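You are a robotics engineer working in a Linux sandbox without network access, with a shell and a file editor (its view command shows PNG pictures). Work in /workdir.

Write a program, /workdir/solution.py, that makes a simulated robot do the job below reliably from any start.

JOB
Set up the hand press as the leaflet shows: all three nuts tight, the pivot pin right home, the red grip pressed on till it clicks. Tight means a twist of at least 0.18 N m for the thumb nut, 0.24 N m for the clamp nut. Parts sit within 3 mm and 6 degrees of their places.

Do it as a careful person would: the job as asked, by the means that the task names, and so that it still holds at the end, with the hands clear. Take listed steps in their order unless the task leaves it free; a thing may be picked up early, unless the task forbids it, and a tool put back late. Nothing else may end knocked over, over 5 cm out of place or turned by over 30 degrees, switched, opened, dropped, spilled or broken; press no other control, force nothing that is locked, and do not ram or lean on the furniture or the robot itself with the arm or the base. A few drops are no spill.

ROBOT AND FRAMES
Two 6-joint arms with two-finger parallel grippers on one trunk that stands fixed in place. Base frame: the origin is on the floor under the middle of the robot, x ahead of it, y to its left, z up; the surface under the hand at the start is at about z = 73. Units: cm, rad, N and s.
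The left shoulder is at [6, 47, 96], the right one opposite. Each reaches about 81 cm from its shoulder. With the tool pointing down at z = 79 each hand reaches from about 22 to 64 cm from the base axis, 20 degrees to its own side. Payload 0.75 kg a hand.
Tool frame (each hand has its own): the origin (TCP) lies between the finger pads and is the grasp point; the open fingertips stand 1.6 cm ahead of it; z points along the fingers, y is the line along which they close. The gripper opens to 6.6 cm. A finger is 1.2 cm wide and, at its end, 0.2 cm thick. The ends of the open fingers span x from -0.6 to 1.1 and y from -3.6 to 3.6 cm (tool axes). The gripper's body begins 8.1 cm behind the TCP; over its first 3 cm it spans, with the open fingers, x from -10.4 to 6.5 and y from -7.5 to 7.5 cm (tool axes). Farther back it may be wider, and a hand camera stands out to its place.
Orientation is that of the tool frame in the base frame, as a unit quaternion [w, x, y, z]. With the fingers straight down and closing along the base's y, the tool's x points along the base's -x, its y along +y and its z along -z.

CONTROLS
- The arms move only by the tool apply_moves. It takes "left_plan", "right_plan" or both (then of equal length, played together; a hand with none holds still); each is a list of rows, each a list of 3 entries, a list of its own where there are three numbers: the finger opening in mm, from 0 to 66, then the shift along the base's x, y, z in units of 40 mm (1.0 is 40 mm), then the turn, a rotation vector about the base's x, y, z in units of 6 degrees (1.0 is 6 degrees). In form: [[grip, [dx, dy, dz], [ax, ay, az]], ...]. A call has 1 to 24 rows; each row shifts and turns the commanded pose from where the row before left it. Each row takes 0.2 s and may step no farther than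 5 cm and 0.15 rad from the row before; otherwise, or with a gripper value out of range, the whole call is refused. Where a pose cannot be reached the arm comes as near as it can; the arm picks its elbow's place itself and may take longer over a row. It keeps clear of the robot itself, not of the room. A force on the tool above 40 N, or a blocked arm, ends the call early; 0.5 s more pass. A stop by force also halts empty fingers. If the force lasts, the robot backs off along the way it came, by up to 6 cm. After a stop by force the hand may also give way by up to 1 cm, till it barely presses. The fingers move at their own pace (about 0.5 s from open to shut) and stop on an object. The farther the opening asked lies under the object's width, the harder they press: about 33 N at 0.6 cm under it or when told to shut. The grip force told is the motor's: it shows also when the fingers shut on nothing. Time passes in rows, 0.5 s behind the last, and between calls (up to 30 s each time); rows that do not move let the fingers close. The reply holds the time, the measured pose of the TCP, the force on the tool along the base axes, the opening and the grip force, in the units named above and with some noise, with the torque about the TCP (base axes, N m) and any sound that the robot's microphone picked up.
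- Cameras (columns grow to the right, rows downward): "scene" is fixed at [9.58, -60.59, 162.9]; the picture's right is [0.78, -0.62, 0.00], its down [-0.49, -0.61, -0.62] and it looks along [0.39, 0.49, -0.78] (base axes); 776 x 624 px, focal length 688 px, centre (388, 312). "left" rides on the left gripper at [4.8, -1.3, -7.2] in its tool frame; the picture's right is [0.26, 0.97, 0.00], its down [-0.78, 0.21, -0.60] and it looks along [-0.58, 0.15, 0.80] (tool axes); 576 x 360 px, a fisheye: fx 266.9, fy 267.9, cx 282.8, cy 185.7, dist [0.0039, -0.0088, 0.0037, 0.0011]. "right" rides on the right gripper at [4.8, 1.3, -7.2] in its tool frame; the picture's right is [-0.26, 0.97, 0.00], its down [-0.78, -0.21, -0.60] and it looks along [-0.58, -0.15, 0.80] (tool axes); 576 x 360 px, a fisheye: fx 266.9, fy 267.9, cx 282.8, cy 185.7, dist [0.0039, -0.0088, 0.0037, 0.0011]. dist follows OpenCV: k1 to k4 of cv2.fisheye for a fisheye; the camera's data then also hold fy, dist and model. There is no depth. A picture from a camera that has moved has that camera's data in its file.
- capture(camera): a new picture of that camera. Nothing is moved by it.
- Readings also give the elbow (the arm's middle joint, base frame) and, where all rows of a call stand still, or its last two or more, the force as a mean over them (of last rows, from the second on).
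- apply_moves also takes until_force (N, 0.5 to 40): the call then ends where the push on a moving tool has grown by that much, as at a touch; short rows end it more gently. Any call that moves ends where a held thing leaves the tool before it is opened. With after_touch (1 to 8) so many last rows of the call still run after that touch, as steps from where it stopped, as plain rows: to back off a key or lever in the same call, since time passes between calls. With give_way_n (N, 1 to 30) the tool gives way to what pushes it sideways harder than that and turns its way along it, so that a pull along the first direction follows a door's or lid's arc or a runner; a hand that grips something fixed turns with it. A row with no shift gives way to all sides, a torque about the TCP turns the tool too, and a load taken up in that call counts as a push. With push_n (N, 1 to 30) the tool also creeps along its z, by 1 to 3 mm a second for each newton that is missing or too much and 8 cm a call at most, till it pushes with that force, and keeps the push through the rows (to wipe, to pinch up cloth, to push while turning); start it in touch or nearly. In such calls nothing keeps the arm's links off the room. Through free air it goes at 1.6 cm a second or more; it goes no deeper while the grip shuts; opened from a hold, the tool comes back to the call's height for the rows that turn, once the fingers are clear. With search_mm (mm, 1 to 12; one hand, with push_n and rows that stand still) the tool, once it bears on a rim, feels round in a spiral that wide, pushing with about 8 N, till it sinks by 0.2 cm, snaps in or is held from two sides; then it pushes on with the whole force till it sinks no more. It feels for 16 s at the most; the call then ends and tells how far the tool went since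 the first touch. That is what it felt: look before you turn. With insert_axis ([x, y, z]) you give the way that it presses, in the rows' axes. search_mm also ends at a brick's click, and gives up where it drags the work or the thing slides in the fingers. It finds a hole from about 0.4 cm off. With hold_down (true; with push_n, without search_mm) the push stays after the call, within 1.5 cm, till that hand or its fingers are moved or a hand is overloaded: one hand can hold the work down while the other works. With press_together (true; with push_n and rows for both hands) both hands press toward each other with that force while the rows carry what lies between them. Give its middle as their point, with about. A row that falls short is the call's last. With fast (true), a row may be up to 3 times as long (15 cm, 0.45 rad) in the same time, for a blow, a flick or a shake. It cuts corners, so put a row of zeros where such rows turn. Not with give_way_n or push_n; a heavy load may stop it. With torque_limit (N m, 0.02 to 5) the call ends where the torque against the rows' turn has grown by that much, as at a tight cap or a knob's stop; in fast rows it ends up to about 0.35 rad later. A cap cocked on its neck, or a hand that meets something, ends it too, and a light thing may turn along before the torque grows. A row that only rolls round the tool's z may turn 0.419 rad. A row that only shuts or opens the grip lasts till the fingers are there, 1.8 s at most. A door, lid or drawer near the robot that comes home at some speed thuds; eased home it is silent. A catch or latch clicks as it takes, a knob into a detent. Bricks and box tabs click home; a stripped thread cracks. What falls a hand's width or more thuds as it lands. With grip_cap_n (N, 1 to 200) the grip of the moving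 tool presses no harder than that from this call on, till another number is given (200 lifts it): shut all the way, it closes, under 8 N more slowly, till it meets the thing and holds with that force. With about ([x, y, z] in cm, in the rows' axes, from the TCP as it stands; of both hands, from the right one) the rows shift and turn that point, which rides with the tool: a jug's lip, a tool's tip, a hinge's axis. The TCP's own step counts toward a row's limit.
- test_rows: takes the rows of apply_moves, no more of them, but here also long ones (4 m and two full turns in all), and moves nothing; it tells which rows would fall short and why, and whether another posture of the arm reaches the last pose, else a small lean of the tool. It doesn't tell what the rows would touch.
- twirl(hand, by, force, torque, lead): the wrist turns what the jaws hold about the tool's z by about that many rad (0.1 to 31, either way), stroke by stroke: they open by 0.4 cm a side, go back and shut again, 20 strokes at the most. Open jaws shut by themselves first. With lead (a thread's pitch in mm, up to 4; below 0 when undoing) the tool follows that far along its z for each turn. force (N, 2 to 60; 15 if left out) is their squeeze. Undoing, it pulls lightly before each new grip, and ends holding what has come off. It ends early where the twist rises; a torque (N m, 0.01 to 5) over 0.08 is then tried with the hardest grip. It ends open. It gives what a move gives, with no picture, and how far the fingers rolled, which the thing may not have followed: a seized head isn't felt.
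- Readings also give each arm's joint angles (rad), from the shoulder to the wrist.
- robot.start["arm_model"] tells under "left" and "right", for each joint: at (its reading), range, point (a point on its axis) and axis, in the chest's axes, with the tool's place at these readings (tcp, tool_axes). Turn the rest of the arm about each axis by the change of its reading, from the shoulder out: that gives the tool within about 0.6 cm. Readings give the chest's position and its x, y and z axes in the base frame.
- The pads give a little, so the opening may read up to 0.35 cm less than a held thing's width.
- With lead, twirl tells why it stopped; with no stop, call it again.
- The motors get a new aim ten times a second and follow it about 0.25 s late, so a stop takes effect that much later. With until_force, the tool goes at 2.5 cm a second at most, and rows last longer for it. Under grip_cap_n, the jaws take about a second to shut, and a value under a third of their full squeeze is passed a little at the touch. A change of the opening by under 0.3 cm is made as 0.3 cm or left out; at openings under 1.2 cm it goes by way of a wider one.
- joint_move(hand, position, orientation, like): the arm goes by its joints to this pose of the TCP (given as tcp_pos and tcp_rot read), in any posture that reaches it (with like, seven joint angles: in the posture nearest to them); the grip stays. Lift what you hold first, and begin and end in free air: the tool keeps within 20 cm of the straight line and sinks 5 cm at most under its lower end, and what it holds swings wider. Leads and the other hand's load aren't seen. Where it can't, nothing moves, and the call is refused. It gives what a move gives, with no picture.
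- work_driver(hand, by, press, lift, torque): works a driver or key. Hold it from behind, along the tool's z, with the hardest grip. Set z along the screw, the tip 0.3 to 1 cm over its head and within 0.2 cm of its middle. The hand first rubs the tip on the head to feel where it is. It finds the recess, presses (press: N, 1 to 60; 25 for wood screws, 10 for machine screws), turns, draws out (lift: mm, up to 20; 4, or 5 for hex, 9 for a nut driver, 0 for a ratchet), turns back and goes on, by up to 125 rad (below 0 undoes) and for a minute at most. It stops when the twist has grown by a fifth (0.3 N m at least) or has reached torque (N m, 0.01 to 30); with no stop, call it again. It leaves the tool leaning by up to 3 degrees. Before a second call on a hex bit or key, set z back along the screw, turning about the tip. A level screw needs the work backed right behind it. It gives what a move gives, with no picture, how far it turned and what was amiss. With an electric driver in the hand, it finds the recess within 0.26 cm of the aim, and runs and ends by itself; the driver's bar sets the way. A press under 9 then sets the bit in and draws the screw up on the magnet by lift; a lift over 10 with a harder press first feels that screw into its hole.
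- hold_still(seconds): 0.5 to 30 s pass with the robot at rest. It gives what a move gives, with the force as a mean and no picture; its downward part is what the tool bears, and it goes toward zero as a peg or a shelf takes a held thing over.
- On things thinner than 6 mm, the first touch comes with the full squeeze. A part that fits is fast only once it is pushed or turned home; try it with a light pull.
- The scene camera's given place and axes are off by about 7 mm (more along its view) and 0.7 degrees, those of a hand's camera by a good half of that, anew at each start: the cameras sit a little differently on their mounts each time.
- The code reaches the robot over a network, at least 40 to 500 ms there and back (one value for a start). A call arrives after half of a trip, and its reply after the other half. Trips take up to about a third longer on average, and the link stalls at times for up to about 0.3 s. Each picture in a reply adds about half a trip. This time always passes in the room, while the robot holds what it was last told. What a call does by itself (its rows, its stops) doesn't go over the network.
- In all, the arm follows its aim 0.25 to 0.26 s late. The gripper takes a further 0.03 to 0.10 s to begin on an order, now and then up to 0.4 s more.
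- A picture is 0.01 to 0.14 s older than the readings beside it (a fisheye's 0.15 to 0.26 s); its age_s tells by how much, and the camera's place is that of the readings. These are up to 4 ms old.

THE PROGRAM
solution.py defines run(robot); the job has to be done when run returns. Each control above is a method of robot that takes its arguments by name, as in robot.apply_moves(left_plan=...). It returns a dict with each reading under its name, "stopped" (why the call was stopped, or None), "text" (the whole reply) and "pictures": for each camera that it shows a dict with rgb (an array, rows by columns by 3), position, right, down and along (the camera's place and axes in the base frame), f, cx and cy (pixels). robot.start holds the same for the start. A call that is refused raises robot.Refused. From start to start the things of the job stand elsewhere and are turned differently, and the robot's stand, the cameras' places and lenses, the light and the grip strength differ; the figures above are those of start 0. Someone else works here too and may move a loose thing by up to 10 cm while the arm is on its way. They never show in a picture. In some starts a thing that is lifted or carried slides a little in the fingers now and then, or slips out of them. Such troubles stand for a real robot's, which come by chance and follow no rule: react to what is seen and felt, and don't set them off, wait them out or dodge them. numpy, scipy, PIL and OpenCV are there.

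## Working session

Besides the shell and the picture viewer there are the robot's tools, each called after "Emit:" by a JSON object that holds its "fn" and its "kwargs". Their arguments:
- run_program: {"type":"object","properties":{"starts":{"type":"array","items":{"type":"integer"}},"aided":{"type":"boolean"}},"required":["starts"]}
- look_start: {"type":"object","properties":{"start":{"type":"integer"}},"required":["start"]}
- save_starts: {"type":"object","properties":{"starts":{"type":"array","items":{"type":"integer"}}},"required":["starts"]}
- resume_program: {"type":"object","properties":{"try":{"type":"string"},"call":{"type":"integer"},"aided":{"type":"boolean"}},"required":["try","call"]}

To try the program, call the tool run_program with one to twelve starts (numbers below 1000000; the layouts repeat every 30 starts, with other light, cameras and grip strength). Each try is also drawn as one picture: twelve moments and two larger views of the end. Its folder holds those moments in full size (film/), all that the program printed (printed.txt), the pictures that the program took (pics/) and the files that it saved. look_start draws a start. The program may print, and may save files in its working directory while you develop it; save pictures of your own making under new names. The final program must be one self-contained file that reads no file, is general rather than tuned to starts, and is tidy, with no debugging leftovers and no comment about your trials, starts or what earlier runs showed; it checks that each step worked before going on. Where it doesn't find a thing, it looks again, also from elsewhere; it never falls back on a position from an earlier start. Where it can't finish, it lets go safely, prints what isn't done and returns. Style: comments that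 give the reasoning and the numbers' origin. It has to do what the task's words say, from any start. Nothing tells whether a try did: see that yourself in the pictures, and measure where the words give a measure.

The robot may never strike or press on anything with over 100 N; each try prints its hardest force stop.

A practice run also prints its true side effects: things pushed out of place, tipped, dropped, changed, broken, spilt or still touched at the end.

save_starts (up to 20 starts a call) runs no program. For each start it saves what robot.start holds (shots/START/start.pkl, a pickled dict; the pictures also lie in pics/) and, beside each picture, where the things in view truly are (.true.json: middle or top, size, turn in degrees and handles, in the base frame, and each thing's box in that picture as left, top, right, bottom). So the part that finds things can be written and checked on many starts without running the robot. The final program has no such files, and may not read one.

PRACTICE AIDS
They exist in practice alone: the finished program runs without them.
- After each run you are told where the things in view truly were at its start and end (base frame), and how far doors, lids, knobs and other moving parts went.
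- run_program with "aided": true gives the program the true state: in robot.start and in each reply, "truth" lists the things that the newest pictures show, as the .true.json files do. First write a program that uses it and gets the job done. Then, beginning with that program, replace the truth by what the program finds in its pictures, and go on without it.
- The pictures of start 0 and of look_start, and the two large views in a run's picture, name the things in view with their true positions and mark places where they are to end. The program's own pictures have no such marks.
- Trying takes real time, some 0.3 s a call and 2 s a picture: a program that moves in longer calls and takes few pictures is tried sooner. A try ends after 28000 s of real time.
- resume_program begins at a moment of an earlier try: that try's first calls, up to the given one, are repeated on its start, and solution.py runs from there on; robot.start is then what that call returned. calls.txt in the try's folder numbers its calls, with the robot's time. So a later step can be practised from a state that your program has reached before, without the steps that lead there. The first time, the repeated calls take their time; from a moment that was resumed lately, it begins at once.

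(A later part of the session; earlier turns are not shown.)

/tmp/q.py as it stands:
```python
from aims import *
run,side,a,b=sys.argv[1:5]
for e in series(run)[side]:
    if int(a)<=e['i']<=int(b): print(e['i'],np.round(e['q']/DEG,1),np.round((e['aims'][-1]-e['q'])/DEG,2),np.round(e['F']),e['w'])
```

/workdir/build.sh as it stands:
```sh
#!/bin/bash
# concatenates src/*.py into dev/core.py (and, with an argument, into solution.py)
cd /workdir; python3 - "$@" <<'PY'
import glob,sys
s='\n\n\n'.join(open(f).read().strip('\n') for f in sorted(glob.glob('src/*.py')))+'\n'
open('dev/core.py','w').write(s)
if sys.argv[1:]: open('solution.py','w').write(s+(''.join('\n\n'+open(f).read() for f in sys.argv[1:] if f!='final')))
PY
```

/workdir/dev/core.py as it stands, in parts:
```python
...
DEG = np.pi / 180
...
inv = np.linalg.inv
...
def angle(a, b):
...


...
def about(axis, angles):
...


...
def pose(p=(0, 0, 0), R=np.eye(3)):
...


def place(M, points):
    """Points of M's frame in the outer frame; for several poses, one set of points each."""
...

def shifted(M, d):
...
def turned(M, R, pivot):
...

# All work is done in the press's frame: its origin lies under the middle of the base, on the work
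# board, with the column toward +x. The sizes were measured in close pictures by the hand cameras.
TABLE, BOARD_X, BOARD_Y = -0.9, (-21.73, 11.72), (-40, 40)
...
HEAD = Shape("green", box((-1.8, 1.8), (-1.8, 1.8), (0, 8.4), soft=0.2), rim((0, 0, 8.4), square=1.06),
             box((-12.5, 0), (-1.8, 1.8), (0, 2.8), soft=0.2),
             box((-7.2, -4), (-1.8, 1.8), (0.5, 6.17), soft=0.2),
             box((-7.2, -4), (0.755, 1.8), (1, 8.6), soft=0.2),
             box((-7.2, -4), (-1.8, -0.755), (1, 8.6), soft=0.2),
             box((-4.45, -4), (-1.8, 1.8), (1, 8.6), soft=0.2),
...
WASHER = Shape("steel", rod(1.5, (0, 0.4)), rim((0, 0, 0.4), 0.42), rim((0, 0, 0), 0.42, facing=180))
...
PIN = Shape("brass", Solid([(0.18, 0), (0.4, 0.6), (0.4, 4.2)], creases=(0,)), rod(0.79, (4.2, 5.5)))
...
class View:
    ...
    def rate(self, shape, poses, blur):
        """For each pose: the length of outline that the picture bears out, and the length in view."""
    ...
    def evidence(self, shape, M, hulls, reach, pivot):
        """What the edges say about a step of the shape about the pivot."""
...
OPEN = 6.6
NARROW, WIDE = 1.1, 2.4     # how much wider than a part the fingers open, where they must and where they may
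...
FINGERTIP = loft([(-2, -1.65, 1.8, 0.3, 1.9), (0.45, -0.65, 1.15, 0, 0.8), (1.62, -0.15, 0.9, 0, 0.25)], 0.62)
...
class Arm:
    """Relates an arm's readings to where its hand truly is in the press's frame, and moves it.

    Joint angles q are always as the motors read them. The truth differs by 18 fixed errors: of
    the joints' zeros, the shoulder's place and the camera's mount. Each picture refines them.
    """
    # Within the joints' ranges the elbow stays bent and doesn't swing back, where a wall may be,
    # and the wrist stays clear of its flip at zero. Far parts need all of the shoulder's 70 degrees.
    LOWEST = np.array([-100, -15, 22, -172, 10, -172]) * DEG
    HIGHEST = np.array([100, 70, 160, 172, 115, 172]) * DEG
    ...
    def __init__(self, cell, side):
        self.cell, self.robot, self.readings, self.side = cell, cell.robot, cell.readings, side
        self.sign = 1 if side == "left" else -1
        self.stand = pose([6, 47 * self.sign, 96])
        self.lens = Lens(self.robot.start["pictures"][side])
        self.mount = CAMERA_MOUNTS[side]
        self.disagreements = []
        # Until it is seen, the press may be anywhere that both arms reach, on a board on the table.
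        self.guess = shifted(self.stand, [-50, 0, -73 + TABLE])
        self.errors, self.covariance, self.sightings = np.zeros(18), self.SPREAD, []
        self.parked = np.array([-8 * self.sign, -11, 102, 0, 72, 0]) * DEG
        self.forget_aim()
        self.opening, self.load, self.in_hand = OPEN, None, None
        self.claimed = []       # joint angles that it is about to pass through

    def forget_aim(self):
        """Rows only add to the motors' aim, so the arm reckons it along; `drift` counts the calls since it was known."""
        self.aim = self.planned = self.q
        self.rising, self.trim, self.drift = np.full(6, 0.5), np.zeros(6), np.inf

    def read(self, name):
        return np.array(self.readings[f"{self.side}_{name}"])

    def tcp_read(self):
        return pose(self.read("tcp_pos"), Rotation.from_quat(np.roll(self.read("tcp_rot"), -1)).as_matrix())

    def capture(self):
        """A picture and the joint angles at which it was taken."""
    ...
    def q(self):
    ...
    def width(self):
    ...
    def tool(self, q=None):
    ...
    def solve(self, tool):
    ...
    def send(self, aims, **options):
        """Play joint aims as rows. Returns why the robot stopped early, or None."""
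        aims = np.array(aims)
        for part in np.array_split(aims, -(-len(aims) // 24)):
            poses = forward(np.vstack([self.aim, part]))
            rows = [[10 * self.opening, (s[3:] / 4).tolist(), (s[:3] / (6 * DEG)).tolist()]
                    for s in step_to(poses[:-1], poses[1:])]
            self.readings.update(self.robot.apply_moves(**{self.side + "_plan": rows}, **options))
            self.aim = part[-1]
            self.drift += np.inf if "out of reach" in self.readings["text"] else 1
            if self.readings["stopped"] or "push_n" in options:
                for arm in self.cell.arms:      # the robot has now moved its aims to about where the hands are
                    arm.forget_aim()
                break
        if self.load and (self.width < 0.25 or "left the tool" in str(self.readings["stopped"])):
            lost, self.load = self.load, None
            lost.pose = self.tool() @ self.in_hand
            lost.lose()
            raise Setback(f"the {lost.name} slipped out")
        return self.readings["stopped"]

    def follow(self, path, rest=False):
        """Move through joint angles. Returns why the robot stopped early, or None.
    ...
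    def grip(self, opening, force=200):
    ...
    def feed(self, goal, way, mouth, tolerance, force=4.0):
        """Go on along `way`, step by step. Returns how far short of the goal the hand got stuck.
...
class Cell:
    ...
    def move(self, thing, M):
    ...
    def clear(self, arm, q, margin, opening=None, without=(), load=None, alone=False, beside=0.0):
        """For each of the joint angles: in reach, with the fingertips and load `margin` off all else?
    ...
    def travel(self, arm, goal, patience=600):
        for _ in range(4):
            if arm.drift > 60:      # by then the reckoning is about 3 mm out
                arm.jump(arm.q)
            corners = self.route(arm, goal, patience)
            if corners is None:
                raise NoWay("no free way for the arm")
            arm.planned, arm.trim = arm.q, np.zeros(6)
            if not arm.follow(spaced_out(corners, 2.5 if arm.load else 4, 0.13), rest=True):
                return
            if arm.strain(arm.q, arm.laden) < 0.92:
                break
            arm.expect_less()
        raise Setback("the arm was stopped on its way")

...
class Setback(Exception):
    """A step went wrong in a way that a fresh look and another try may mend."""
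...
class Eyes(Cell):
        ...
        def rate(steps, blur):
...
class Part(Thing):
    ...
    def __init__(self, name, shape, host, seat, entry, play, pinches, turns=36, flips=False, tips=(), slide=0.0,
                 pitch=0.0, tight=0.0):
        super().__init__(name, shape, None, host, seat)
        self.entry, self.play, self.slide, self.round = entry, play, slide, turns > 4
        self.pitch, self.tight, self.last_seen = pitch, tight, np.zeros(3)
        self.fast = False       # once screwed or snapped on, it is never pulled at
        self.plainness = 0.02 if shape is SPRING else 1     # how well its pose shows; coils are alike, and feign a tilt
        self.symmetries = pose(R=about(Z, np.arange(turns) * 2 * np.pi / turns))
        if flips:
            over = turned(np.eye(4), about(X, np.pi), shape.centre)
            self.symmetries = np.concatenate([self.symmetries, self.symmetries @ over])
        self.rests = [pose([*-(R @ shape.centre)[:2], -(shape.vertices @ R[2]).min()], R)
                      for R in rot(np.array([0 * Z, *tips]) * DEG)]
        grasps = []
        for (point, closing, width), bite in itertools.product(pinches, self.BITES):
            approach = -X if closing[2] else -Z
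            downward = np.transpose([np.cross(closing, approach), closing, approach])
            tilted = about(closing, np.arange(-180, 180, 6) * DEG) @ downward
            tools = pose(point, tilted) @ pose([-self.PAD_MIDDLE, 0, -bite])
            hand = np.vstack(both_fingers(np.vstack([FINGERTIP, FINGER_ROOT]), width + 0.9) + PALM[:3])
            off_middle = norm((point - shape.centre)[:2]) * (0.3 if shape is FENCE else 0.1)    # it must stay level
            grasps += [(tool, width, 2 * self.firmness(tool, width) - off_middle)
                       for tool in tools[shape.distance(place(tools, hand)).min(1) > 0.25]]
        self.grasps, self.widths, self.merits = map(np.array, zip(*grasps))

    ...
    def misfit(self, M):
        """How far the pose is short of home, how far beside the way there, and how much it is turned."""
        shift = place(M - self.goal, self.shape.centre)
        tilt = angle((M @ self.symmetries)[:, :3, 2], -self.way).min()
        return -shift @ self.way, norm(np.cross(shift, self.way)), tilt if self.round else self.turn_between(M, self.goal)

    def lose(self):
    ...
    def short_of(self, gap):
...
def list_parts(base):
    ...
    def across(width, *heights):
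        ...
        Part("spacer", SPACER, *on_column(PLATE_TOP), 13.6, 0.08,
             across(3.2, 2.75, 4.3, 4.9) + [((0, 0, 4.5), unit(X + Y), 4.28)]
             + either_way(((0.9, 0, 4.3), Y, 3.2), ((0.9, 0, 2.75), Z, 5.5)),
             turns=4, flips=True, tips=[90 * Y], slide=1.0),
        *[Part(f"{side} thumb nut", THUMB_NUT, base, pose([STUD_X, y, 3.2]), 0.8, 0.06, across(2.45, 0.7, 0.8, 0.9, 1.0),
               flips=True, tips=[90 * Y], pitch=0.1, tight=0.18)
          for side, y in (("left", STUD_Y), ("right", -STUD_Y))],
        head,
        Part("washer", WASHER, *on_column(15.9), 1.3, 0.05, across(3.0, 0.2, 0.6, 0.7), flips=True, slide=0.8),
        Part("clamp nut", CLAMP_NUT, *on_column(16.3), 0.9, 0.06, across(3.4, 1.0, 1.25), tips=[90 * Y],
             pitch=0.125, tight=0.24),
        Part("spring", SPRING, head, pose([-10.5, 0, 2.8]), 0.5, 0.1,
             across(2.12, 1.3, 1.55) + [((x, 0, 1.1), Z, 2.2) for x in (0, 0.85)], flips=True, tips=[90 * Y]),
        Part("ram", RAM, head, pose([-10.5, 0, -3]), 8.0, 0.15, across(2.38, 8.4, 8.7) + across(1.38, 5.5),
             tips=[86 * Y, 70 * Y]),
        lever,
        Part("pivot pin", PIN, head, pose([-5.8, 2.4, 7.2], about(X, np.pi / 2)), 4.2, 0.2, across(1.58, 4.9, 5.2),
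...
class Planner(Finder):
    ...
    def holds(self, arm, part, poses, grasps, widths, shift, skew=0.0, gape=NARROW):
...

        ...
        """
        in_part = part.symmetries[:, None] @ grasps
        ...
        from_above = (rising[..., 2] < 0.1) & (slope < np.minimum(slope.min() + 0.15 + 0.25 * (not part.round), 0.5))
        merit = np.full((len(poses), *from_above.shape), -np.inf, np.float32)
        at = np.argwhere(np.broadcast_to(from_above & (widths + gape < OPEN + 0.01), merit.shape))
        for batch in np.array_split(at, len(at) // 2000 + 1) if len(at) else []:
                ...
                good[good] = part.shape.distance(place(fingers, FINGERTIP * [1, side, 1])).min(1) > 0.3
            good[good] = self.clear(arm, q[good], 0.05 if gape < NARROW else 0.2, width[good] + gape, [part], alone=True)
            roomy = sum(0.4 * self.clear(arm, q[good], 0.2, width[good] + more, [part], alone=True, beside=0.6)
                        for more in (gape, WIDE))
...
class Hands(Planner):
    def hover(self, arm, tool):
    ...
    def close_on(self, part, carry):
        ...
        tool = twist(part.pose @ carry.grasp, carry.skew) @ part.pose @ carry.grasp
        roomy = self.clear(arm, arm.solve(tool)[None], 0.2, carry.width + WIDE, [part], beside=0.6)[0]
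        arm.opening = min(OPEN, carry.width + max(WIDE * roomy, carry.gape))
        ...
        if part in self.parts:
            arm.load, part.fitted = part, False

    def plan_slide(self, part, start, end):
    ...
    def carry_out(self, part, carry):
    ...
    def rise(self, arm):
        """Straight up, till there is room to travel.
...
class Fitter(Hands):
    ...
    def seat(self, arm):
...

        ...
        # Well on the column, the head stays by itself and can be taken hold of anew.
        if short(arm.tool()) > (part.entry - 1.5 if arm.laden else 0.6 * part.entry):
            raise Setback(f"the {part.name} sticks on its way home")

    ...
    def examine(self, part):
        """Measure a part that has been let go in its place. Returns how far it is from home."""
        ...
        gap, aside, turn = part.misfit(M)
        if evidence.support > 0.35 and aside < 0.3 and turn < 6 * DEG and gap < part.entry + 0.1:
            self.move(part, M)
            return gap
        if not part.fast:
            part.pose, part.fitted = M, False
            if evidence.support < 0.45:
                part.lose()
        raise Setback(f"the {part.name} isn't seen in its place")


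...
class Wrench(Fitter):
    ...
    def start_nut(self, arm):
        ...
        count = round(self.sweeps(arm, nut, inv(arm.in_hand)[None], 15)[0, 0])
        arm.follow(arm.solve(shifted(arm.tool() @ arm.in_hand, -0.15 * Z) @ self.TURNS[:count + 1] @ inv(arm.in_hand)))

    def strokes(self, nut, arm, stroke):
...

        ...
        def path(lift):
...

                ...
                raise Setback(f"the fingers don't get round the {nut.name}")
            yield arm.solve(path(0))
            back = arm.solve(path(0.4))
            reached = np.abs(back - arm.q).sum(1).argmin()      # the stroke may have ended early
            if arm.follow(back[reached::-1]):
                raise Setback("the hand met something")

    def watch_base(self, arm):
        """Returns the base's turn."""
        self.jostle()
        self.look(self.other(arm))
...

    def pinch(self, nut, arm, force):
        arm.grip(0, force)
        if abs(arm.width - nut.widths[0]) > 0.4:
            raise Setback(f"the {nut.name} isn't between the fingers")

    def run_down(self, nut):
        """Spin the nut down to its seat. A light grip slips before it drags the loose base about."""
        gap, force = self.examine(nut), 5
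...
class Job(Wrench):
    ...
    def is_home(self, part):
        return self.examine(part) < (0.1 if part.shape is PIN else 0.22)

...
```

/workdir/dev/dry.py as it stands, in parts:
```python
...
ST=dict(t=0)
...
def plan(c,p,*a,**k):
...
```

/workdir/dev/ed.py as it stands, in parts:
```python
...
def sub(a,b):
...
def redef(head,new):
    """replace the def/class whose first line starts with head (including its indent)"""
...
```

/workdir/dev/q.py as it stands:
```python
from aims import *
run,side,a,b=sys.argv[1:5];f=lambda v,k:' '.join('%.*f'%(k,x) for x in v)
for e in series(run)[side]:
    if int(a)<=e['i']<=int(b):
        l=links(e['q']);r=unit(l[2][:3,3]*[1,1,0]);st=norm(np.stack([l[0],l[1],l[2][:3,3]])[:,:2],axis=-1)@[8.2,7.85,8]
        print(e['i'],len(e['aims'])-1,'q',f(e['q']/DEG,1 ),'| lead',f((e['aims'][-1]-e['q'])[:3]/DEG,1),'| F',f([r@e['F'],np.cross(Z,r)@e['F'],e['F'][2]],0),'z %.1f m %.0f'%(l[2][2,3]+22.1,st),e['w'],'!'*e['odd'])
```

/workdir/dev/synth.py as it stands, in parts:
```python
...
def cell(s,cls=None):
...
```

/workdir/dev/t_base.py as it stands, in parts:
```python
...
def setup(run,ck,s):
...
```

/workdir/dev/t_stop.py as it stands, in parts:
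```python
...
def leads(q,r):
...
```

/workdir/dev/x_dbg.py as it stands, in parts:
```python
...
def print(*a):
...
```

```bash
cd /workdir && cat dev/ed.py && cat > tmp/e1.py <<'E'
from ed import *
sub('''        """How far the pose is short of home, how far beside the way there, and how much it is turned."""
        shift = place(M - self.goal, self.shape.centre)''','''        """How far the pose's axis is short of home, how far beside the way there, and how much it is turned."""
        shift = place(M - self.goal, self.shape.centre * Z)''')
sub('''        return self.examine(part) < (0.1 if part.shape is PIN else 0.22)''','''        """The head must also point ahead: swung by its whole play, its middle is 3 mm off."""
        gap = self.examine(part)
        return gap < (0.1 if part.shape is PIN else 0.22) and (part.shape is not HEAD or part.misfit(part.pose)[2] < 2.3 * DEG)''')
sub('''        self.forget_aim()
        self.opening, self.load, self.in_hand = OPEN, None, None
        self.claimed = []       # joint angles that it is about to pass through
''','''        self.opening, self.load, self.in_hand = OPEN, None, None
        self.claimed = []       # joint angles that it is about to pass through
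        self.forget_aim()
''')
redef('    def forget_aim(','''    def forget_aim(self):
        """Rows only add to the motors' aim, so the arm reckons it along; `drift` counts the calls since it was known.

        After a stop the robot aims at where the hand is, plus some two thirds of the lead against sag.
        """
        self.aim, self.planned = self.q + 0.65 * self.leads(self.q, 0.5), self.q
        self.rising, self.trim, self.drift = np.full(6, 0.5), np.zeros(6), np.inf

    @property
    def astray(self):
        return self.drift > 60      # by then the reckoning is about 3 mm out
''')
sub('''            if arm.drift > 60:      # by then the reckoning is about 3 mm out''','''            if arm.astray:''')
sub('''                for arm in self.cell.arms:      # the robot has now moved its aims to about where the hands are''','''                for arm in self.cell.arms:''')
sub('''        arm.follow(arm.solve(shifted(arm.tool() @ arm.in_hand, -0.15 * Z) @ self.TURNS[:count + 1] @ inv(arm.in_hand)))
''','''        foot = arm.tool(arm.planned if arm.astray else arm.q) @ arm.in_hand
        arm.follow(arm.solve(shifted(foot, -0.15 * Z) @ self.TURNS[:count + 1] @ inv(arm.in_hand)))
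        way_back = (nut.short_of(nut.entry - 0.2) - arm.tool() @ arm.in_hand)[:3, 3]
        if way_back[2] < -0.3:      # the hand has risen, perhaps with the nut
            arm.feed(shifted(arm.tool(), way_back), -Z, 0.2, nut.play)
''')
sub('''            yield arm.solve(path(0))
            back = arm.solve(path(0.4))
            reached = np.abs(back - arm.q).sum(1).argmin()      # the stroke may have ended early
            if arm.follow(back[reached::-1]):
                raise Setback("the hand met something")
''','''            yield arm.solve(path(0))
            back = arm.solve(path(0.4))
            reached = np.abs(back - arm.q).sum(1).argmin()      # the stroke may have ended early
            if arm.astray:
                self.rise(arm)
                self.hover(arm, path(0)[0])
            elif arm.follow(back[reached::-1]):
                raise Setback("the hand met something")
''')
redef('    def pinch(','''    def pinch(self, nut, arm, force):
        for _ in range(2):
            arm.grip(0, force)
            if abs(arm.width - nut.widths[0]) < 0.4:
                return
        raise Setback(f"the {nut.name} isn't between the fingers")
''')
sub('''(part.entry - 1.5 if arm.laden else 0.6 * part.entry):''','''(part.entry - 1.5 if arm.laden else 0.6 * part.entry + 0.2):''')
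sub('''        if evidence.support > 0.35 and aside < 0.3 and turn < 6 * DEG and gap < part.entry + 0.1:
            self.move(part, M)
            return gap
        if not part.fast:
            part.pose, part.fitted = M, False
            if evidence.support < 0.45:
                part.lose()
''','''        if evidence.support < 0.48:
            part.lose()
        elif aside < 0.3 and turn < 6 * DEG and gap < part.entry + 0.1:
            self.move(part, M)
            return gap
        elif not part.fast:
            part.pose, part.fitted = M, False
''')
sub('''            arm.load, part.fitted = part, False
''','''            arm.load, part.fast, part.fitted = part, part.fast and part.fitted, False
''')
sub("# All work is done in the press's frame: its origin lies under the middle of the base, on the work\n# board, with the column toward +x. The sizes were measured in close pictures by the hand cameras.","# All work is done in the work board's frame: its origin lies on the board, under the middle of the base\n# as that first stands, with the column toward +x. The sizes were measured in close pictures by the hand cameras.")
sub("truly is in the press's frame","truly is in the board's frame")
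E
PYTHONPATH=dev python3 tmp/e1.py && ./build.sh && grep -n 'fast' src/*.py | cut -c1-140; cat dev/t_ram.py; cat dev/t_base.py | head -30
```

```text
import glob,re
def _find(text):
    F=[f for f in sorted(glob.glob('/workdir/src/*.py')) if text in open(f).read()]
    assert len(F)==1,(text[:60],F);s=open(F[0]).read();assert s.count(text)==1,('twice',text[:60]);return F[0],s
def sub(a,b):
    f,s=_find(a);open(f,'w').write(s.replace(a,b))
def redef(head,new):
    """replace the def/class whose first line starts with head (including its indent)"""
    f,s=_find('\n'+head);i=s.index('\n'+head)+1;ind=len(head)-len(head.lstrip())
    m=re.compile(r'\n+ {0,%d}\S'%ind).search(s,i);j=m.start() if m else len(s.rstrip('\n'))
    if not new.strip(): i=len(s[:i].rstrip('\n'))
    open(f,'w').write(s[:i]+new.strip('\n')+s[j:])
src/i_part.py:18:        self.fast = False       # once screwed or snapped on, it is never pulled at
src/j_hands.py:189:            arm.load, part.fast, part.fitted = part, part.fast and part.fitted, False
src/k_fit.py:85:        arm.load.fast = True
src/k_fit.py:105:        elif not part.fast:
src/l_nuts.py:106:                nut.fast = True
src/l_nuts.py:112:                nut.fitted = nut.fast
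src/l_nuts.py:114:        nut.fast = True
from dry import *
from t_base import setup
c,P=setup('043_start133',1648,13);p=P['ram'];c.leaflet.pose=shifted(c.leaflet.pose,.7*X);ST.update(t=0,o=[],c='')
p.pose=pose([16.3,-36.7,TABLE],about(Z,.13))@p.rests[1]
_p=Hands.plan
def plan(c,p,*a,**k):
    r=_p(c,p,*a,**k);print(r.arm.side,r.width,r.end[:3,3],[angle((M@r.grasp)[:3,2],-Z)/DEG for M in(r.start,r.end)]);return r
Hands.plan=plan
c.fit(p);print(ST['c'],time.process_time())
from synth import *
def setup(run,ck,s):
    o,_=load(run,ck);c,P=cell(s,Job)
    for a,b in zip(c.things,o.things): a.pose,a.fitted=b.pose,b.fitted
    for a,b in zip(c.arms,o.arms): a.guess,a.errors,a.covariance,a.sightings,a.disagreements,a.lens=b.guess,b.errors,b.covariance,b.sightings,b.disagreements,Lens(next(calls(run))[2]['pictures'][a.side])
    c.ground=c.lay_out_room();return c,P
if __name__=='__main__':
  c,P=setup('040_start77',1197,17);n=P['clamp nut'];n.pose,n.fitted=n.short_of(.3),True;I=[]
  for i,(name,kw,o) in enumerate(calls('040_start77')):
    if name!='capture': c.readings.update(o)
    elif 1440<i<1545:
        c.robot.out=o;c.jostle();v=c.look(c.arms[kw['camera']=='right'])
        e=v.evidence(BASE,c.base.pose,c.hulls([c.base]),2,0*Z);b=v.evidence(BOARD,np.eye(4),c.hulls([c.board]),2,0*Z)
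        print(i,'%.2f base %.2f/%.0f board %.2f/%.0f'%(v.support,e.support,e.expected,b.support,b.expected),(step_to(np.eye(4),c.base.pose)*K6)[2:5]);I.append(draw(v,c.things))
  sheet([I[0]]+I[-5:],3)
```

```bash
cd /workdir && cat > dev/t_wash.py <<'E'
from dry import *
from t_base import setup
for run,ck,l in (('044_start161',950,11),('044_start178',1130,28),('044_start153',1156,3)):
    c,P=setup(run,ck,l);p=P['washer'];ST.update(t=0,o=[],c='');home=p.pose
    last,turn=c.rate(p,p.short_of([p.slide]),(p.slide-p.standoff)*p.way)
    tilt=angle(p.grasps[:,:3,2],-Z)/DEG;low=place(p.grasps,FINGERTIP)[...,2].min(1)
    print(run,'final: tilt->best merit',{int(round(t)):round(float((last[0]-p.merits)[:,abs(tilt-t)<1].max()),1) for t in range(12,66,6)})
    for xy in [None,(-13,10),(-16,-5),(0,22),(5,-20),(-18,30)]:
        p.pose=home if xy is None else pose([*xy,0])
        try:
            k=c.plan(p);g=np.abs(p.grasps-k.grasp).sum((1,2)).argmin()
            print('  ',xy,k.arm.side,k.final,'tilt %.0f low %.2f merit %.2f gape %.1f'%(tilt[g],place(k.start@k.grasp,FINGERTIP)[:,2].min()-p.pose[2,3],p.merits[g],k.gape),k.end[:2,3])
        except Setback as e: print('  ',xy,e)
    print(sorted({(int(round(t)),round(l,2),round(m,2)) for t,l,m in zip(tilt,low,p.merits) if 0<l<.35 and t<60})) if l==11 else 0
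E
./py t_wash.py 2>&1 | sed 's/np.float64//g'
```

```text
044_start161 final: tilt->best merit {12: -inf, 18: -inf, 24: -0.2, 30: 1.4, 36: 1.8, 42: 1.8, 48: 1.7, 54: 1.7, 60: 1.6}
   None left True tilt 138 low -0.52 merit 1.12 gape 1.1 [5.46 0.07]
   (-13, 10) there is no way to bring the washer to its place
   (-16, -5) there is no way to bring the washer to its place
   (0, 22) there is no way to bring the washer to its place
   (5, -20) there is no way to bring the washer to its place
   (-18, 30) there is no way to bring the washer to its place
[(0, (0.08), (1.06)), (0, (0.18), (0.99)), (6, (0.03), (1.01)), (6, (0.03), (1.04)), (6, (0.13), (0.99)), (6, (0.13), (1.04)), (12, (0.08), (1.02)), (12, (0.09), (1.02)), (18, (0.04), (1.01)), (18, (0.05), (0.96)), (24, (0.0), (0.92)), (24, (0.02), (0.94)), (60, (0.01), (0.97))]
044_start178 final: tilt->best merit {12: -inf, 18: -inf, 24: -inf, 30: -0.3, 36: 1.4, 42: 1.7, 48: 1.7, 54: 1.6, 60: 1.6}
   None left True tilt 48 low -0.56 merit 1.09 gape 1.1 [ 7.01 -4.61]
   (-13, 10) there is no way to bring the washer to its place
   (-16, -5) there is no way to bring the washer to its place
   (0, 22) there is no way to bring the washer to its place
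   (5, -20) no hand can get at the washer
   (-18, 30) there is no way to bring the washer to its place
044_start153 final: tilt->best merit {12: -inf, 18: -inf, 24: -inf, 30: -inf, 36: 0.5, 42: 1.5, 48: 1.7, 54: 1.6, 60: 1.6}
   None right True tilt 48 low -0.42 merit 1.11 gape 1.1 [5.27 0.05]
   (-13, 10) there is no way to bring the washer to its place
   (-16, -5) there is no way to bring the washer to its place
   (0, 22) there is no way to bring the washer to its place
   (5, -20) there is no way to bring the washer to its place
   (-18, 30) there is no way to bring the washer to its place
```

```bash
cd /workdir && cat > tmp/e2.py <<'E'
from ed import *
sub('across(3.0, 0.2, 0.6, 0.7)','across(3.0, 0.2, 0.6, 0.7, 0.8)')
sub('''            good[good] = self.clear(arm, q[good], 0.05 if gape < NARROW else 0.2, width[good] + gape, [part], alone=True)
''','''            good[good] = self.clear(arm, q[good], margin, width[good] + gape, [part], alone=True)
''')
sub('''        merit = np.full((len(poses), *from_above.shape), -np.inf, np.float32)
''','''        margin = 0.05 if gape < NARROW or part.shape is WASHER else 0.2     # a washer lying flat is only 4 mm high
        merit = np.full((len(poses), *from_above.shape), -np.inf, np.float32)
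''')
E
PYTHONPATH=dev python3 tmp/e2.py && ./build.sh && ./py t_wash.py 2>&1 | sed 's/np.float64//g' | cut -c1-400
```

```text
044_start161 final: tilt->best merit {12: -inf, 18: -inf, 24: -0.2, 30: 1.4, 36: 1.8, 42: 1.8, 48: 1.7, 54: 1.7, 60: 1.6}
   None left True tilt 138 low -0.52 merit 1.12 gape 1.1 [5.46 0.07]
   (-13, 10) left True tilt 36 low 0.06 merit 0.80 gape 1.1 [5.46 0.07]
   (-16, -5) left True tilt 36 low 0.06 merit 0.80 gape 1.1 [5.46 0.07]
   (0, 22) left True tilt 36 low 0.06 merit 0.80 gape 1.1 [5.46 0.07]
   (5, -20) right False tilt 6 low 0.23 merit 1.02 gape 1.1 [-14.  -8.]
   (-18, 30) left True tilt 36 low 0.09 merit 0.83 gape 1.1 [5.46 0.07]
[(0, (0.08), (1.06)), (0, (0.18), (0.99)), (0, (0.28), (0.96)), (6, (0.03), (1.01)), (6, (0.03), (1.04)), (6, (0.13), (0.99)), (6, (0.13), (1.04)), (6, (0.23), (0.97)), (6, (0.23), (1.02)), (12, (0.08), (1.02)), (12, (0.09), (1.02)), (12, (0.18), (1.01)), (12, (0.19), (1.02)), (18, (0.04), (1.01)), (18, (0.05), (0.96)), (18, (0.14), (0.91)), (18, (0.15), (0.96)), (24, (0.0), (0.92)), (24, (0.02), 
044_start178 final: tilt->best merit {12: -inf, 18: -inf, 24: -inf, 30: -0.3, 36: 1.4, 42: 1.7, 48: 1.7, 54: 1.7, 60: 1.6}
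   None left True tilt 48 low -0.56 merit 1.09 gape 1.1 [ 7.01 -4.61]
   (-13, 10) right True tilt 42 low 0.08 merit 0.79 gape 1.1 [ 7.01 -4.61]
   (-16, -5) right True tilt 42 low 0.08 merit 0.79 gape 1.1 [ 7.01 -4.61]
   (0, 22) left False tilt 6 low 0.23 merit 1.02 gape 1.1 [-18.   0.]
   (5, -20) right False tilt 18 low 0.14 merit 0.91 gape 1.1 [-10. -34.]
   (-18, 30) left False tilt 6 low 0.23 merit 1.02 gape 1.1 [-16.   0.]
044_start153 final: tilt->best merit {12: -inf, 18: -inf, 24: -inf, 30: -inf, 36: 0.5, 42: 1.5, 48: 1.7, 54: 1.6, 60: 1.6}
   None right True tilt 48 low -0.42 merit 1.11 gape 1.1 [5.27 0.05]
   (-13, 10) right True tilt 42 low 0.08 merit 0.79 gape 1.1 [5.27 0.05]
   (-16, -5) right True tilt 42 low 0.08 merit 0.79 gape 1.1 [5.27 0.05]
   (0, 22) left False tilt 6 low 0.23 merit 0.97 gape 1.1 [-18.  -2.]
   (5, -20) right True tilt 42 low 0.08 merit 0.79 gape 1.1 [5.27 0.05]
   (-18, 30) left False tilt 6 low 0.23 merit 1.02 gape 1.1 [ 0. 32.]
```

```bash
cd /workdir && cat > tmp/e2.py <<'E'
from ed import *
sub('''        margin = 0.05 if gape < NARROW or part.shape is WASHER else 0.2     # a washer lying flat is only 4 mm high
''','''        margin = 0.05 if gape < NARROW else part.finger_room
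''')
sub("self.clear(arm, q[good], 0.2, width[good] + more,","self.clear(arm, q[good], part.finger_room, width[good] + more,")
sub("self.clear(arm, arm.solve(tool)[None], 0.2, carry.width + WIDE","self.clear(arm, arm.solve(tool)[None], part.finger_room, carry.width + WIDE")
sub('''        self.symmetries = pose(R=about(Z, np.arange(turns)''','''        self.finger_room = 0.05 if shape is WASHER else 0.2     # lying flat, the washer is only 4 mm high
        self.symmetries = pose(R=about(Z, np.arange(turns)''')
E
PYTHONPATH=dev python3 tmp/e2.py && ./build.sh && ./py t_wash.py 2>&1 | sed 's/np.float64//g' | cut -c1-100 | grep -v '^\[\|final'
cat > dev/mode.py <<'E'
WALL=22;Job.TRIES=4
def choose(c,S):
    w=c.parts[6]
    def flat(w):
        w.fitted=False;c.carry_out(w,c.plan(w,final=False))
    def fit(w):
        for p in c.parts[:6]: p.hide=p.pose
        c.fit(w)
    c.parts.remove(w);c.parts.insert(0,w)
    return S[:1]+[('flat',flat,w),('fit',fit,w)]*3
E
./dbg && ./py lint.py | tail -n +5
```

```text
   None left True tilt 138 low -0.52 merit 1.12 gape 1.1 [5.46 0.07]
   (-13, 10) left True tilt 36 low 0.06 merit 0.80 gape 1.1 [5.46 0.07]
   (-16, -5) left True tilt 36 low 0.06 merit 0.80 gape 1.1 [5.46 0.07]
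   (0, 22) left True tilt 36 low 0.06 merit 0.80 gape 1.1 [5.46 0.07]
   (5, -20) right False tilt 12 low 0.08 merit 1.02 gape 1.1 [-14.  -8.]
   (-18, 30) left True tilt 36 low 0.09 merit 0.83 gape 1.1 [5.46 0.07]
   None left True tilt 48 low -0.56 merit 1.09 gape 1.1 [ 7.01 -4.61]
   (-13, 10) right True tilt 42 low 0.08 merit 0.79 gape 1.1 [ 7.01 -4.61]
   (-16, -5) right True tilt 42 low 0.08 merit 0.79 gape 1.1 [ 7.01 -4.61]
   (0, 22) left False tilt 0 low 0.08 merit 1.06 gape 1.1 [-16.  -2.]
   (5, -20) right False tilt 18 low 0.14 merit 0.91 gape 1.1 [-10. -34.]
   (-18, 30) left False tilt 0 low 0.08 merit 1.06 gape 1.1 [-18.  -4.]
   None right True tilt 48 low -0.42 merit 1.11 gape 1.1 [5.27 0.05]
   (-13, 10) right True tilt 42 low 0.08 merit 0.79 gape 1.1 [5.27 0.05]
   (-16, -5) right True tilt 42 low 0.08 merit 0.79 gape 1.1 [5.27 0.05]
   (0, 22) left False tilt 18 low 0.14 merit 0.91 gape 1.1 [-18.  -2.]
   (5, -20) right True tilt 42 low 0.08 merit 0.79 gape 1.1 [5.27 0.05]
   (-18, 30) left False tilt 24 low 0.10 merit 0.83 gape 1.1 [-18.  -4.]
undefined choose 2496
```

Emit:
{"fn": "run_program", "kwargs": {"starts": [161,178,153,120], "aided": true}}

```text
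start 161: the program ran to its end; ended at 585 s after 221 calls; force stops 0; side effects: none; picture: runs/045_start161/film.png
truly, at the start (base frame, cm): lower die middle [37.7, -34.4, 75.1], turned -15.0 degrees; guide fence middle [35.5, 9.7, 74.5], turned 55.0 degrees; square spacer middle [59.0, 16.3, 76.6], turned 33.0 degrees; press head middle [57.9, 28.3, 78.2], turned -151.0 degrees; thick washer middle [34.5, 18.5, 74.9], turned -90.0 degrees; return spring middle [65.2, -14.2, 74.0], turned -83.0 degrees; press ram middle [57.6, -34.3, 78.5], turned -118.0 degrees; press lever middle [53.3, -21.8, 77.6], turned -85.0 degrees; pivot pin middle [34.5, -26.1, 75.5], turned -44.0 degrees; thumb nut middle [40.8, 19.0, 74.5], turned 121.0 degrees; thumb nut middle [46.0, -10.4, 74.5], turned 166.0 degrees; clamp nut middle [29.8, 31.8, 74.9], turned -109.0 degrees; lever grip middle [47.8, -17.3, 77.1], turned -87.0 degrees; press work board middle [45.5, 2.5, 75.4], turned -90.0 degrees; press base middle [50.5, 2.5, 82.5], turned -90.0 degrees
truly, at the end (base frame, cm): lower die middle [37.7, -34.4, 75.1], turned -15.0 degrees; guide fence middle [35.5, 9.7, 74.5], turned 55.0 degrees; square spacer middle [59.0, 16.3, 76.6], turned 33.0 degrees; press head middle [57.9, 28.3, 78.2], turned -151.0 degrees; thick washer middle [64.2, -2.7, 73.2], turned -91.0 degrees; return spring middle [65.2, -14.2, 74.0], turned -83.0 degrees; press ram middle [57.6, -34.3, 78.5], turned -118.0 degrees; press lever middle [53.3, -21.8, 77.6], turned -85.0 degrees; pivot pin middle [34.5, -26.1, 75.5], turned -36.0 degrees; thumb nut middle [40.8, 19.0, 74.5], turned 121.0 degrees; thumb nut middle [46.0, -10.4, 74.5], turned 166.0 degrees; clamp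 nut middle [29.8, 31.8, 74.9], turned -109.0 degrees; lever grip middle [47.8, -17.3, 77.1], turned -87.0 degrees
Setback: the washer isn't seen in its place.
Setback: no hand can get at the washer.
Setback: no hand can get at the washer.
Setback: no hand can get at the washer.
Not done: fit; flat; fit; flat; fit.

start 178: the program ran to its end; ended at 634 s after 319 calls; force stops 0; side effects: none; picture: runs/045_start178/film.png
truly, at the start (base frame, cm): lower die middle [43.9, -32.2, 75.1], turned 23.0 degrees; guide fence middle [32.2, -5.5, 74.5], turned 156.0 degrees; square spacer middle [67.7, 15.0, 74.6], turned -72.0 degrees; press head middle [53.5, 29.1, 78.2], turned -31.0 degrees; thick washer middle [34.5, 18.5, 74.9], turned -90.0 degrees; return spring middle [63.8, -25.2, 74.1], turned -132.0 degrees; press ram middle [57.9, -16.2, 78.5], turned 108.0 degrees; press lever middle [53.3, -21.8, 77.6], turned -85.0 degrees; pivot pin middle [34.5, -26.1, 75.5], turned -42.0 degrees; thumb nut middle [49.3, 14.0, 74.5], turned 59.0 degrees; thumb nut middle [41.4, -18.3, 74.5], turned 95.0 degrees; clamp nut middle [39.1, 31.1, 74.9], turned 23.0 degrees; lever grip middle [45.0, -23.2, 77.1], turned -94.0 degrees; press work board middle [45.5, 2.5, 75.4], turned -90.0 degrees; press base middle [50.5, 2.5, 82.5], turned -90.0 degrees
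truly, at the end (base frame, cm): lower die middle [43.9, -32.2, 75.1], turned 23.0 degrees; guide fence middle [32.2, -5.5, 74.5], turned 156.0 degrees; square spacer middle [67.7, 15.0, 74.6], turned -72.0 degrees; press head middle [53.5, 29.1, 78.2], turned -31.0 degrees; thick washer middle [60.4, 13.3, 74.1], turned -19.0 degrees; return spring middle [63.8, -25.2, 74.1], turned -132.0 degrees; press ram middle [57.9, -16.2, 78.5], turned 107.0 degrees; press lever middle [53.3, -21.8, 77.6], turned -85.0 degrees; pivot pin middle [34.5, -26.2, 75.5], turned -36.0 degrees; thumb nut middle [49.3, 14.0, 74.5], turned 59.0 degrees; thumb nut middle [41.4, -18.3, 74.5], turned 95.0 degrees; clamp nut middle [39.1, 31.1, 74.9], turned 23.0 degrees; lever grip middle [45.0, -23.2, 77.1], turned -94.0 degrees
Setback: the washer isn't between the fingers.
Setback: the washer won't go in.
Setback: the washer isn't between the fingers.
Setback: the washer isn't between the fingers.
Not done: fit; flat; fit; flat; fit.

start 153: the program ran to its end; ended at 949 s after 454 calls; force stops 0; side effects: none; picture: runs/045_start153/film.png
truly, at the start (base frame, cm): lower die middle [42.2, -37.2, 75.1], turned 31.0 degrees; guide fence middle [38.0, -1.5, 74.5], turned 64.0 degrees; square spacer middle [66.2, 18.6, 76.6], turned -161.0 degrees; press head middle [60.3, 27.9, 78.2], turned -76.0 degrees; thick washer middle [39.5, 13.5, 74.9], turned -90.0 degrees; return spring middle [59.5, -13.7, 75.0], turned -15.0 degrees; press ram middle [56.0, -34.3, 78.5], turned 47.0 degrees; press lever middle [58.3, -26.8, 77.6], turned -85.0 degrees; pivot pin middle [39.5, -31.1, 75.5], turned -44.0 degrees; thumb nut middle [51.7, 11.3, 74.5],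 turned 126.0 degrees; thumb nut middle [42.9, -13.5, 74.5], turned -45.0 degrees; clamp nut middle [37.5, 28.5, 74.9], turned -36.0 degrees; lever grip middle [45.5, -22.4, 77.1], turned 144.0 degrees; press work board middle [50.5, -2.5, 75.4], turned -90.0 degrees; press base middle [55.5, -2.5, 82.5], turned -90.0 degrees
truly, at the end (base frame, cm): lower die middle [42.2, -37.2, 75.1], turned 31.0 degrees; guide fence middle [38.0, -1.5, 74.5], turned 64.0 degrees; square spacer middle [66.2, 18.6, 76.6], turned -161.0 degrees; press head middle [60.3, 28.0, 78.2], turned -76.0 degrees; thick washer middle [61.0, -2.4, 89.9], turned -172.0 degrees; return spring middle [59.5, -13.7, 75.0], turned -15.0 degrees; press ram middle [56.0, -34.3, 78.5], turned 47.0 degrees; press lever middle [58.4, -26.8, 77.6], turned -85.0 degrees; pivot pin middle [39.5, -31.1, 75.5], turned -36.0 degrees; thumb nut middle [51.7, 11.3, 74.5], turned 126.0 degrees; thumb nut middle [42.9, -13.5, 74.5], turned -45.0 degrees; clamp nut middle [46.6, 25.3, 74.9], turned -30.0 degrees; lever grip middle [45.5, -22.4, 77.1], turned 144.0 degrees
Setback: no room above the place.
Setback: the washer slipped out.
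The press is set up.

start 120: the program ran to its end; ended at 571 s after 287 calls; force stops 0; side effects: none; picture: runs/045_start120/film.png
truly, at the start (base frame, cm): lower die middle [46.7, -17.2, 75.1], turned 100.0 degrees; guide fence middle [31.4, -1.8, 74.5], turned 38.0 degrees; square spacer middle [54.0, 5.8, 76.6], turned -37.0 degrees; press head middle [53.7, 15.6, 78.2], turned 112.0 degrees; thick washer middle [34.5, 8.5, 74.9], turned -90.0 degrees; return spring middle [62.1, -39.2, 75.0], turned 162.0 degrees; press ram middle [61.8, -30.6, 78.5], turned -141.0 degrees; press lever middle [53.3, -31.8, 77.6], turned -85.0 degrees; pivot pin middle [34.5, -36.1, 75.5], turned -44.0 degrees; thumb nut middle [40.9, 11.2, 74.5], turned 126.0 degrees; thumb nut middle [41.6, -25.5, 74.5], turned 13.0 degrees; clamp nut middle [30.5, 27.4, 74.9], turned -167.0 degrees; lever grip middle [47.8, -27.4, 77.1], turned 4.0 degrees; press work board middle [45.5, -7.5, 75.4], turned -90.0 degrees; press base middle [50.5, -7.5, 82.5], turned -90.0 degrees; leaflet middle [77.8, -33.0, 86.3], turned -91.0 degrees
truly, at the end (base frame, cm): lower die middle [46.7, -17.2, 75.1], turned 100.0 degrees; guide fence middle [31.4, -1.8, 74.5], turned 38.0 degrees; square spacer middle [54.0, 5.8, 76.6], turned -37.0 degrees; press head middle [53.7, 15.6, 78.2], turned 112.0 degrees; thick washer middle [55.9, -7.5, 89.9], turned -99.0 degrees; return spring middle [62.1, -39.2, 75.0], turned 162.0 degrees; press ram middle [61.8, -30.6, 78.5], turned -141.0 degrees; press lever middle [53.3, -31.8, 77.6], turned -85.0 degrees; pivot pin middle [34.5, -36.2, 75.5], turned -36.0 degrees; thumb nut middle [40.9, 11.2, 74.5], turned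 126.0 degrees; thumb nut middle [41.6, -25.5, 74.5], turned 13.0 degrees; clamp nut middle [30.5, 27.4, 74.9], turned -167.0 degrees; lever grip middle [47.8, -27.4, 77.1], turned 4.0 degrees; leaflet middle [77.8, -33.0, 86.3], turned -91.0 degrees
The press is set up.
```

```bash
cd /workdir; ./st 045 'flat|fit' | cut -c1-120 | sed 's/ J3.*//; s/ base .*//'
```

```text
## 120  flat washer t 152
67 plan washer  left park[-18.0 22.0 .0] 3.0 tilts [.0 .0]
93 feed 11 [.1 .1 .2 2.7 -3.6 3.6]
## 120  fit washer t 225
99 plan   right final 3.0 tilts [36.0 36.0]
118 meas .89 [-1.2 -1.3 .7 -2.1 .4 .2]
123 feed 5 [-.2 .3 .0 -.9 .5 .4]
125 meas .86 [-.2 .0 .1 .2 .2 .1]
133 exam .88 [-.9 .2 .3] T[0 .0 0] t0
## 120  flat washer t 286
133 plan washer  right park[-8.0 -34.0 .0] 3.0 tilts [30.3 30.0]
160 feed 11 [.2 -.8 .3 -.4 .3 5.4]
## 120  fit washer t 362
169 plan   right final 3.0 tilts [30.0 30.0]
190 meas .91 [-.3 -4.6 -.3 1.8 .0 2.2]
208 feed 18 [-.2 -.1 .1 -.1 .0 .1]
210 meas .89 [.1 .1 .1 .1 .2 -.2]
217 exam .83 [-.8 .3 .5] T[.0 0 0] t0
## 120  flat washer t 431
217 plan washer  right park[-8.0 -34.0 .0] 3.0 tilts [30.5 30.0]
241 feed 10 [.1 -.5 0 -1.5 .5 4.6]
## 120  fit washer t 505
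251 plan   right final 3.0 tilts [30.0 30.0]
274 meas .87 [1.3 -.4 -.7 .8 .0 -.2]
275 feed 1 [-.5 .5 -.3 -.9 -.8 -3.3]
277 meas .82 [-.9 2.3 -.8 .4 .4 -.7]
285 exam .75 [-.8 .8 .5] T[-.1 .1 0] t0
!!! 285 The press is set up. 
## 153  flat washer t 171
68 plan washer  left park[-8.0 34.0 .0] 3.0 tilts [.0 .0]
95 feed 11 [.2 .3 -.1 1.7 -1.1 2.0]
## 153  fit washer t 259
102 plan   left final 3.0 tilts [60.0 60.0]
120 meas .84 [-.5 .0 -.4 .1 -.1 -.4]
132 feed 12 [.5 .2 -.2 .0 .1 -.3]
134 meas .80 [.4 .2 .3 .1 .2 -.3]
144 exam .85 [-1.0 .9 .7] T[-.1 .0 .0] t0
## 153  flat washer t 342
144 plan washer  left park[-8.0 32.0 .0] 3.0 tilts [59.4 60.0]
169 feed 8 [-.1 -.6 .1 1.3 .1 2.9]
## 153  fit washer t 423
177 plan   left final 3.0 tilts [60.0 60.0]
197 meas .50 [1.9 1.8 .2 -1.4 .0 .2]
205 feed 8 [.5 .5 .2 .7 -.3 -1.0]
207 meas .57 [.4 -2.3 -.5 -1.5 -1.9 2.0]
218 meas .63 [-2.0 1.1 -.4 -.1 .5 .5]
238 feed 20 [-.6 -.9 -.1 -.3 -1.3 1.1]
240 meas .44 [.3 -29.2 .1 -.7 1.8 2.2]
!!! 244 no room above the place. fit>fit>enter>line_up>hover
   TEXT 248 stopped in row 16 (left hand): the held thing left the tool
!!! 248 the washer slipped out. recover>put_aside>set_down>hover>travel>follow>send
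261 survey 4
261 recognise 0 cpu 2 washer [4.4 13.6 .2] t0 T[.1 .1 0] t0|clamp nut [-8.9 27.7 1.0] t0 T[0 .1 0] t0
261 plan   left park[-14.0 34.0 .0] 3.0 tilts [30.0 30.0]
292 feed 14 [-.4 -.8 .0 .4 -.3 2.4]
298 plan   left final 3.0 tilts [60.0 60.0]
319 meas .83 [-.6 .0 .0 -1.3 .3 2.7]
326 feed 7 [.2 .4 -.1 .2 .4 -.5]
328 meas .78 [.1 .2 -.2 .3 -.2 -.5]
340 exam .83 [-1.2 .2 .2] T[.1 0 .0] t0
## 153  flat washer t 734
340 plan washer  left park[-14.0 34.0 .0] 3.0 tilts [59.9 60.0]
368 feed 10 [-.3 -.4 .3 2.6 -.7 2.0]
## 153  fit washer t 807
374 plan   left final 3.0 tilts [60.0 60.0]
393 meas .60 [1.4 4.0 -2.1 -1.5 -1.3 1.7]
418 feed 25 [.1 .1 -.7 .4 -1.8 .4]
420 meas .52 [-.2 -12.2 .7 1.2 1.1 -1.0]
433 meas .46 [-.2 -.4 .2 -.3 .2 .4]
441 feed 8 [.0 .3 -.1 .4 -.2 .2]
443 meas .49 [-.9 .1 -.6 .1 .4 -.6]
452 exam .74 [-.7 .5 .4] T[0 0 0] t0
!!! 452 The press is set up. 
## 161  flat washer t 147
52 plan washer  left park[-18.0 -6.0 .0] 3.0 tilts [6.0 6.0]
77 feed 10 [-.7 -.4 0 1.9 -2.6 3.8]
## 161  fit washer t 222
84 plan   left final 3.0 tilts [36.0 36.0]
108 meas .53 [-.8 -1.2 .6 .3 .3 .4]
122 feed 14 [-1.1 -1.6 0 3.4 -2.7 1.4]
124 meas .51 [-.2 5.4 .1 1.1 .8 -.6]
127 feed 1 [-1.3 -1.9 -.1 3.8 -3.4 4.4]
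   TEXT 128 heard: thud
135 exam .26 [.0 .0 .0] T[8.2 -5.2 -16.8] t0
!!! 135 the washer isn't seen in its place. fit>fit>is_home>examine>examine
140 exam .29 [.0 .0 .0] T[8.2 -5.2 -16.8] t0
149 survey 4
149 recognise 0 cpu 2 washer [13.7 -5.3 -.7] t0 T[.0 .1 0] t0
!!! 149 no hand can get at the washer. fit>fit>fetch>make_way
174 survey 10
174 recognise 0 cpu 2 washer [13.7 -5.2 -.7] t0 T[.0 .0 .0] t0
!!! 174 no hand can get at the washer. fit>fit>fetch>make_way
196 survey 9
196 recognise 0 cpu 2 washer [13.7 -5.2 -.7] t0 T[0 .0 .0] t0
!!! 196 no hand can get at the washer. fit>fit>fetch>make_way
## 178  flat washer t 219
76 plan washer  left park[-14.0 .0 .0] 3.0 tilts [.0 .0]
98 feed 9 [.0 .2 -.1 -.6 -1.9 3.3]
## 178  fit washer t 280
104 plan   left final 3.0 tilts [36.0 36.0]
!!! 118 the washer isn't between the fingers. fit>fit>fetch>carry_out>close_on
130 survey 4
130 recognise 0 cpu 1 washer [-13.8 -.3 .2] t0 T[-.1 .0 0] t0
130 plan   left final 3.0 tilts [36.0 36.0]
151 meas .82 [-.2 -.3 .3 3.0 -.4 .1]
157 feed 6 [-.3 -.3 .1 1.4 -2.2 1.8]
159 meas .47 [-.2 -4.6 .1 1.9 -.2 .8]
168 meas .48 [1.1 16.4 -1.7 -3.3 .0 -2.1]
188 feed 20 [-.3 -.3 -.1 .1 .4 4.1]
190 meas .79 [-1.2 -6.3 1.2 1.4 .1 1.8]
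200 meas .52 [.9 8.3 -1.1 -1.6 -.6 -.9]
213 feed 13 [.0 .2 -.5 -1.6 .6 .4]
215 meas .56 [.2 -4.1 -.3 2.8 .2 .1]
!!! 217 the washer won't go in. fit>fit>enter
237 feed 13 [-.6 -.6 -.2 2.4 -2.3 .6]
244 plan   left final 3.0 tilts [36.0 36.0]
!!! 261 the washer isn't between the fingers. fit>fit>fetch>carry_out>close_on
278 survey 7
278 recognise 0 cpu 1 washer [8.8 13.5 .2] t0 T[0 .0 0] t0
278 plan   left final 3.0 tilts [36.0 36.0]
!!! 296 the washer isn't between the fingers. fit>fit>fetch>carry_out>close_on
```

```bash
cd /workdir && for r in "111 118" "137 144" "254 261" "290 296"; do ./py q.py 045_start178 left $r | cut -d'|' -f1,3 | awk '{print $1,$11,$12,$13,$14,$15,$16,$19}' | tr '\n' '|'; echo; done; ./sheet 2 runs/045_start161/s108_washer.jpg runs/045_start161/s124_washer.jpg runs/045_start178/s159_washer.jpg runs/045_start178/s168_washer.jpg runs/045_start153/s197_washer.jpg runs/045_start153/s433_washer.jpg
```

```text
111 F -4 1 5 z 2.9 5.38|112 F -11 1 4 z 2.9 5.38|113 F -11 0 4 z 2.8 5.38|114 F -9 0 4 z 2.6 5.38|115 F -8 1 6 z 2.4 5.38|116 F -8 1 5 z 2.2 5.38|117 F -5 1 4 z 2.2 0.0|118 F -10 0 4 z 2.1 4.13|
137 F -4 -0 4 z 4.4 5.42|138 F 1 0 5 z 4.0 5.42|139 F 3 -0 4 z 3.8 5.42|140 F 2 1 4 z 3.5 5.42|141 F -2 -1 4 z 3.1 5.42|142 F 2 1 4 z 3.0 5.42|143 F -2 -0 4 z 2.7 5.42|144 F -2 -1 3 z 2.4 5.42|
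254 F 2 1 4 z 3.4 5.45|255 F -4 0 4 z 3.3 5.45|256 F -7 -0 3 z 3.2 5.45|257 F -12 -1 6 z 2.8 5.45|258 F -8 -0 5 z 2.6 5.45|259 F -9 0 6 z 2.4 5.45|260 F -7 -1 6 z 2.5 0.0|261 F 4 0 -0 z 2.5 4.13|
290 F 2 1 3 z 3.3 5.42|291 F 3 2 4 z 3.1 5.42|292 F 1 3 4 z 2.8 5.42|293 F -3 0 4 z 2.6 5.42|294 F 1 0 5 z 2.5 5.42|295 F -9 -0 5 z 2.2 0.0|296 F -12 -1 4 z 2.2 4.13|
```

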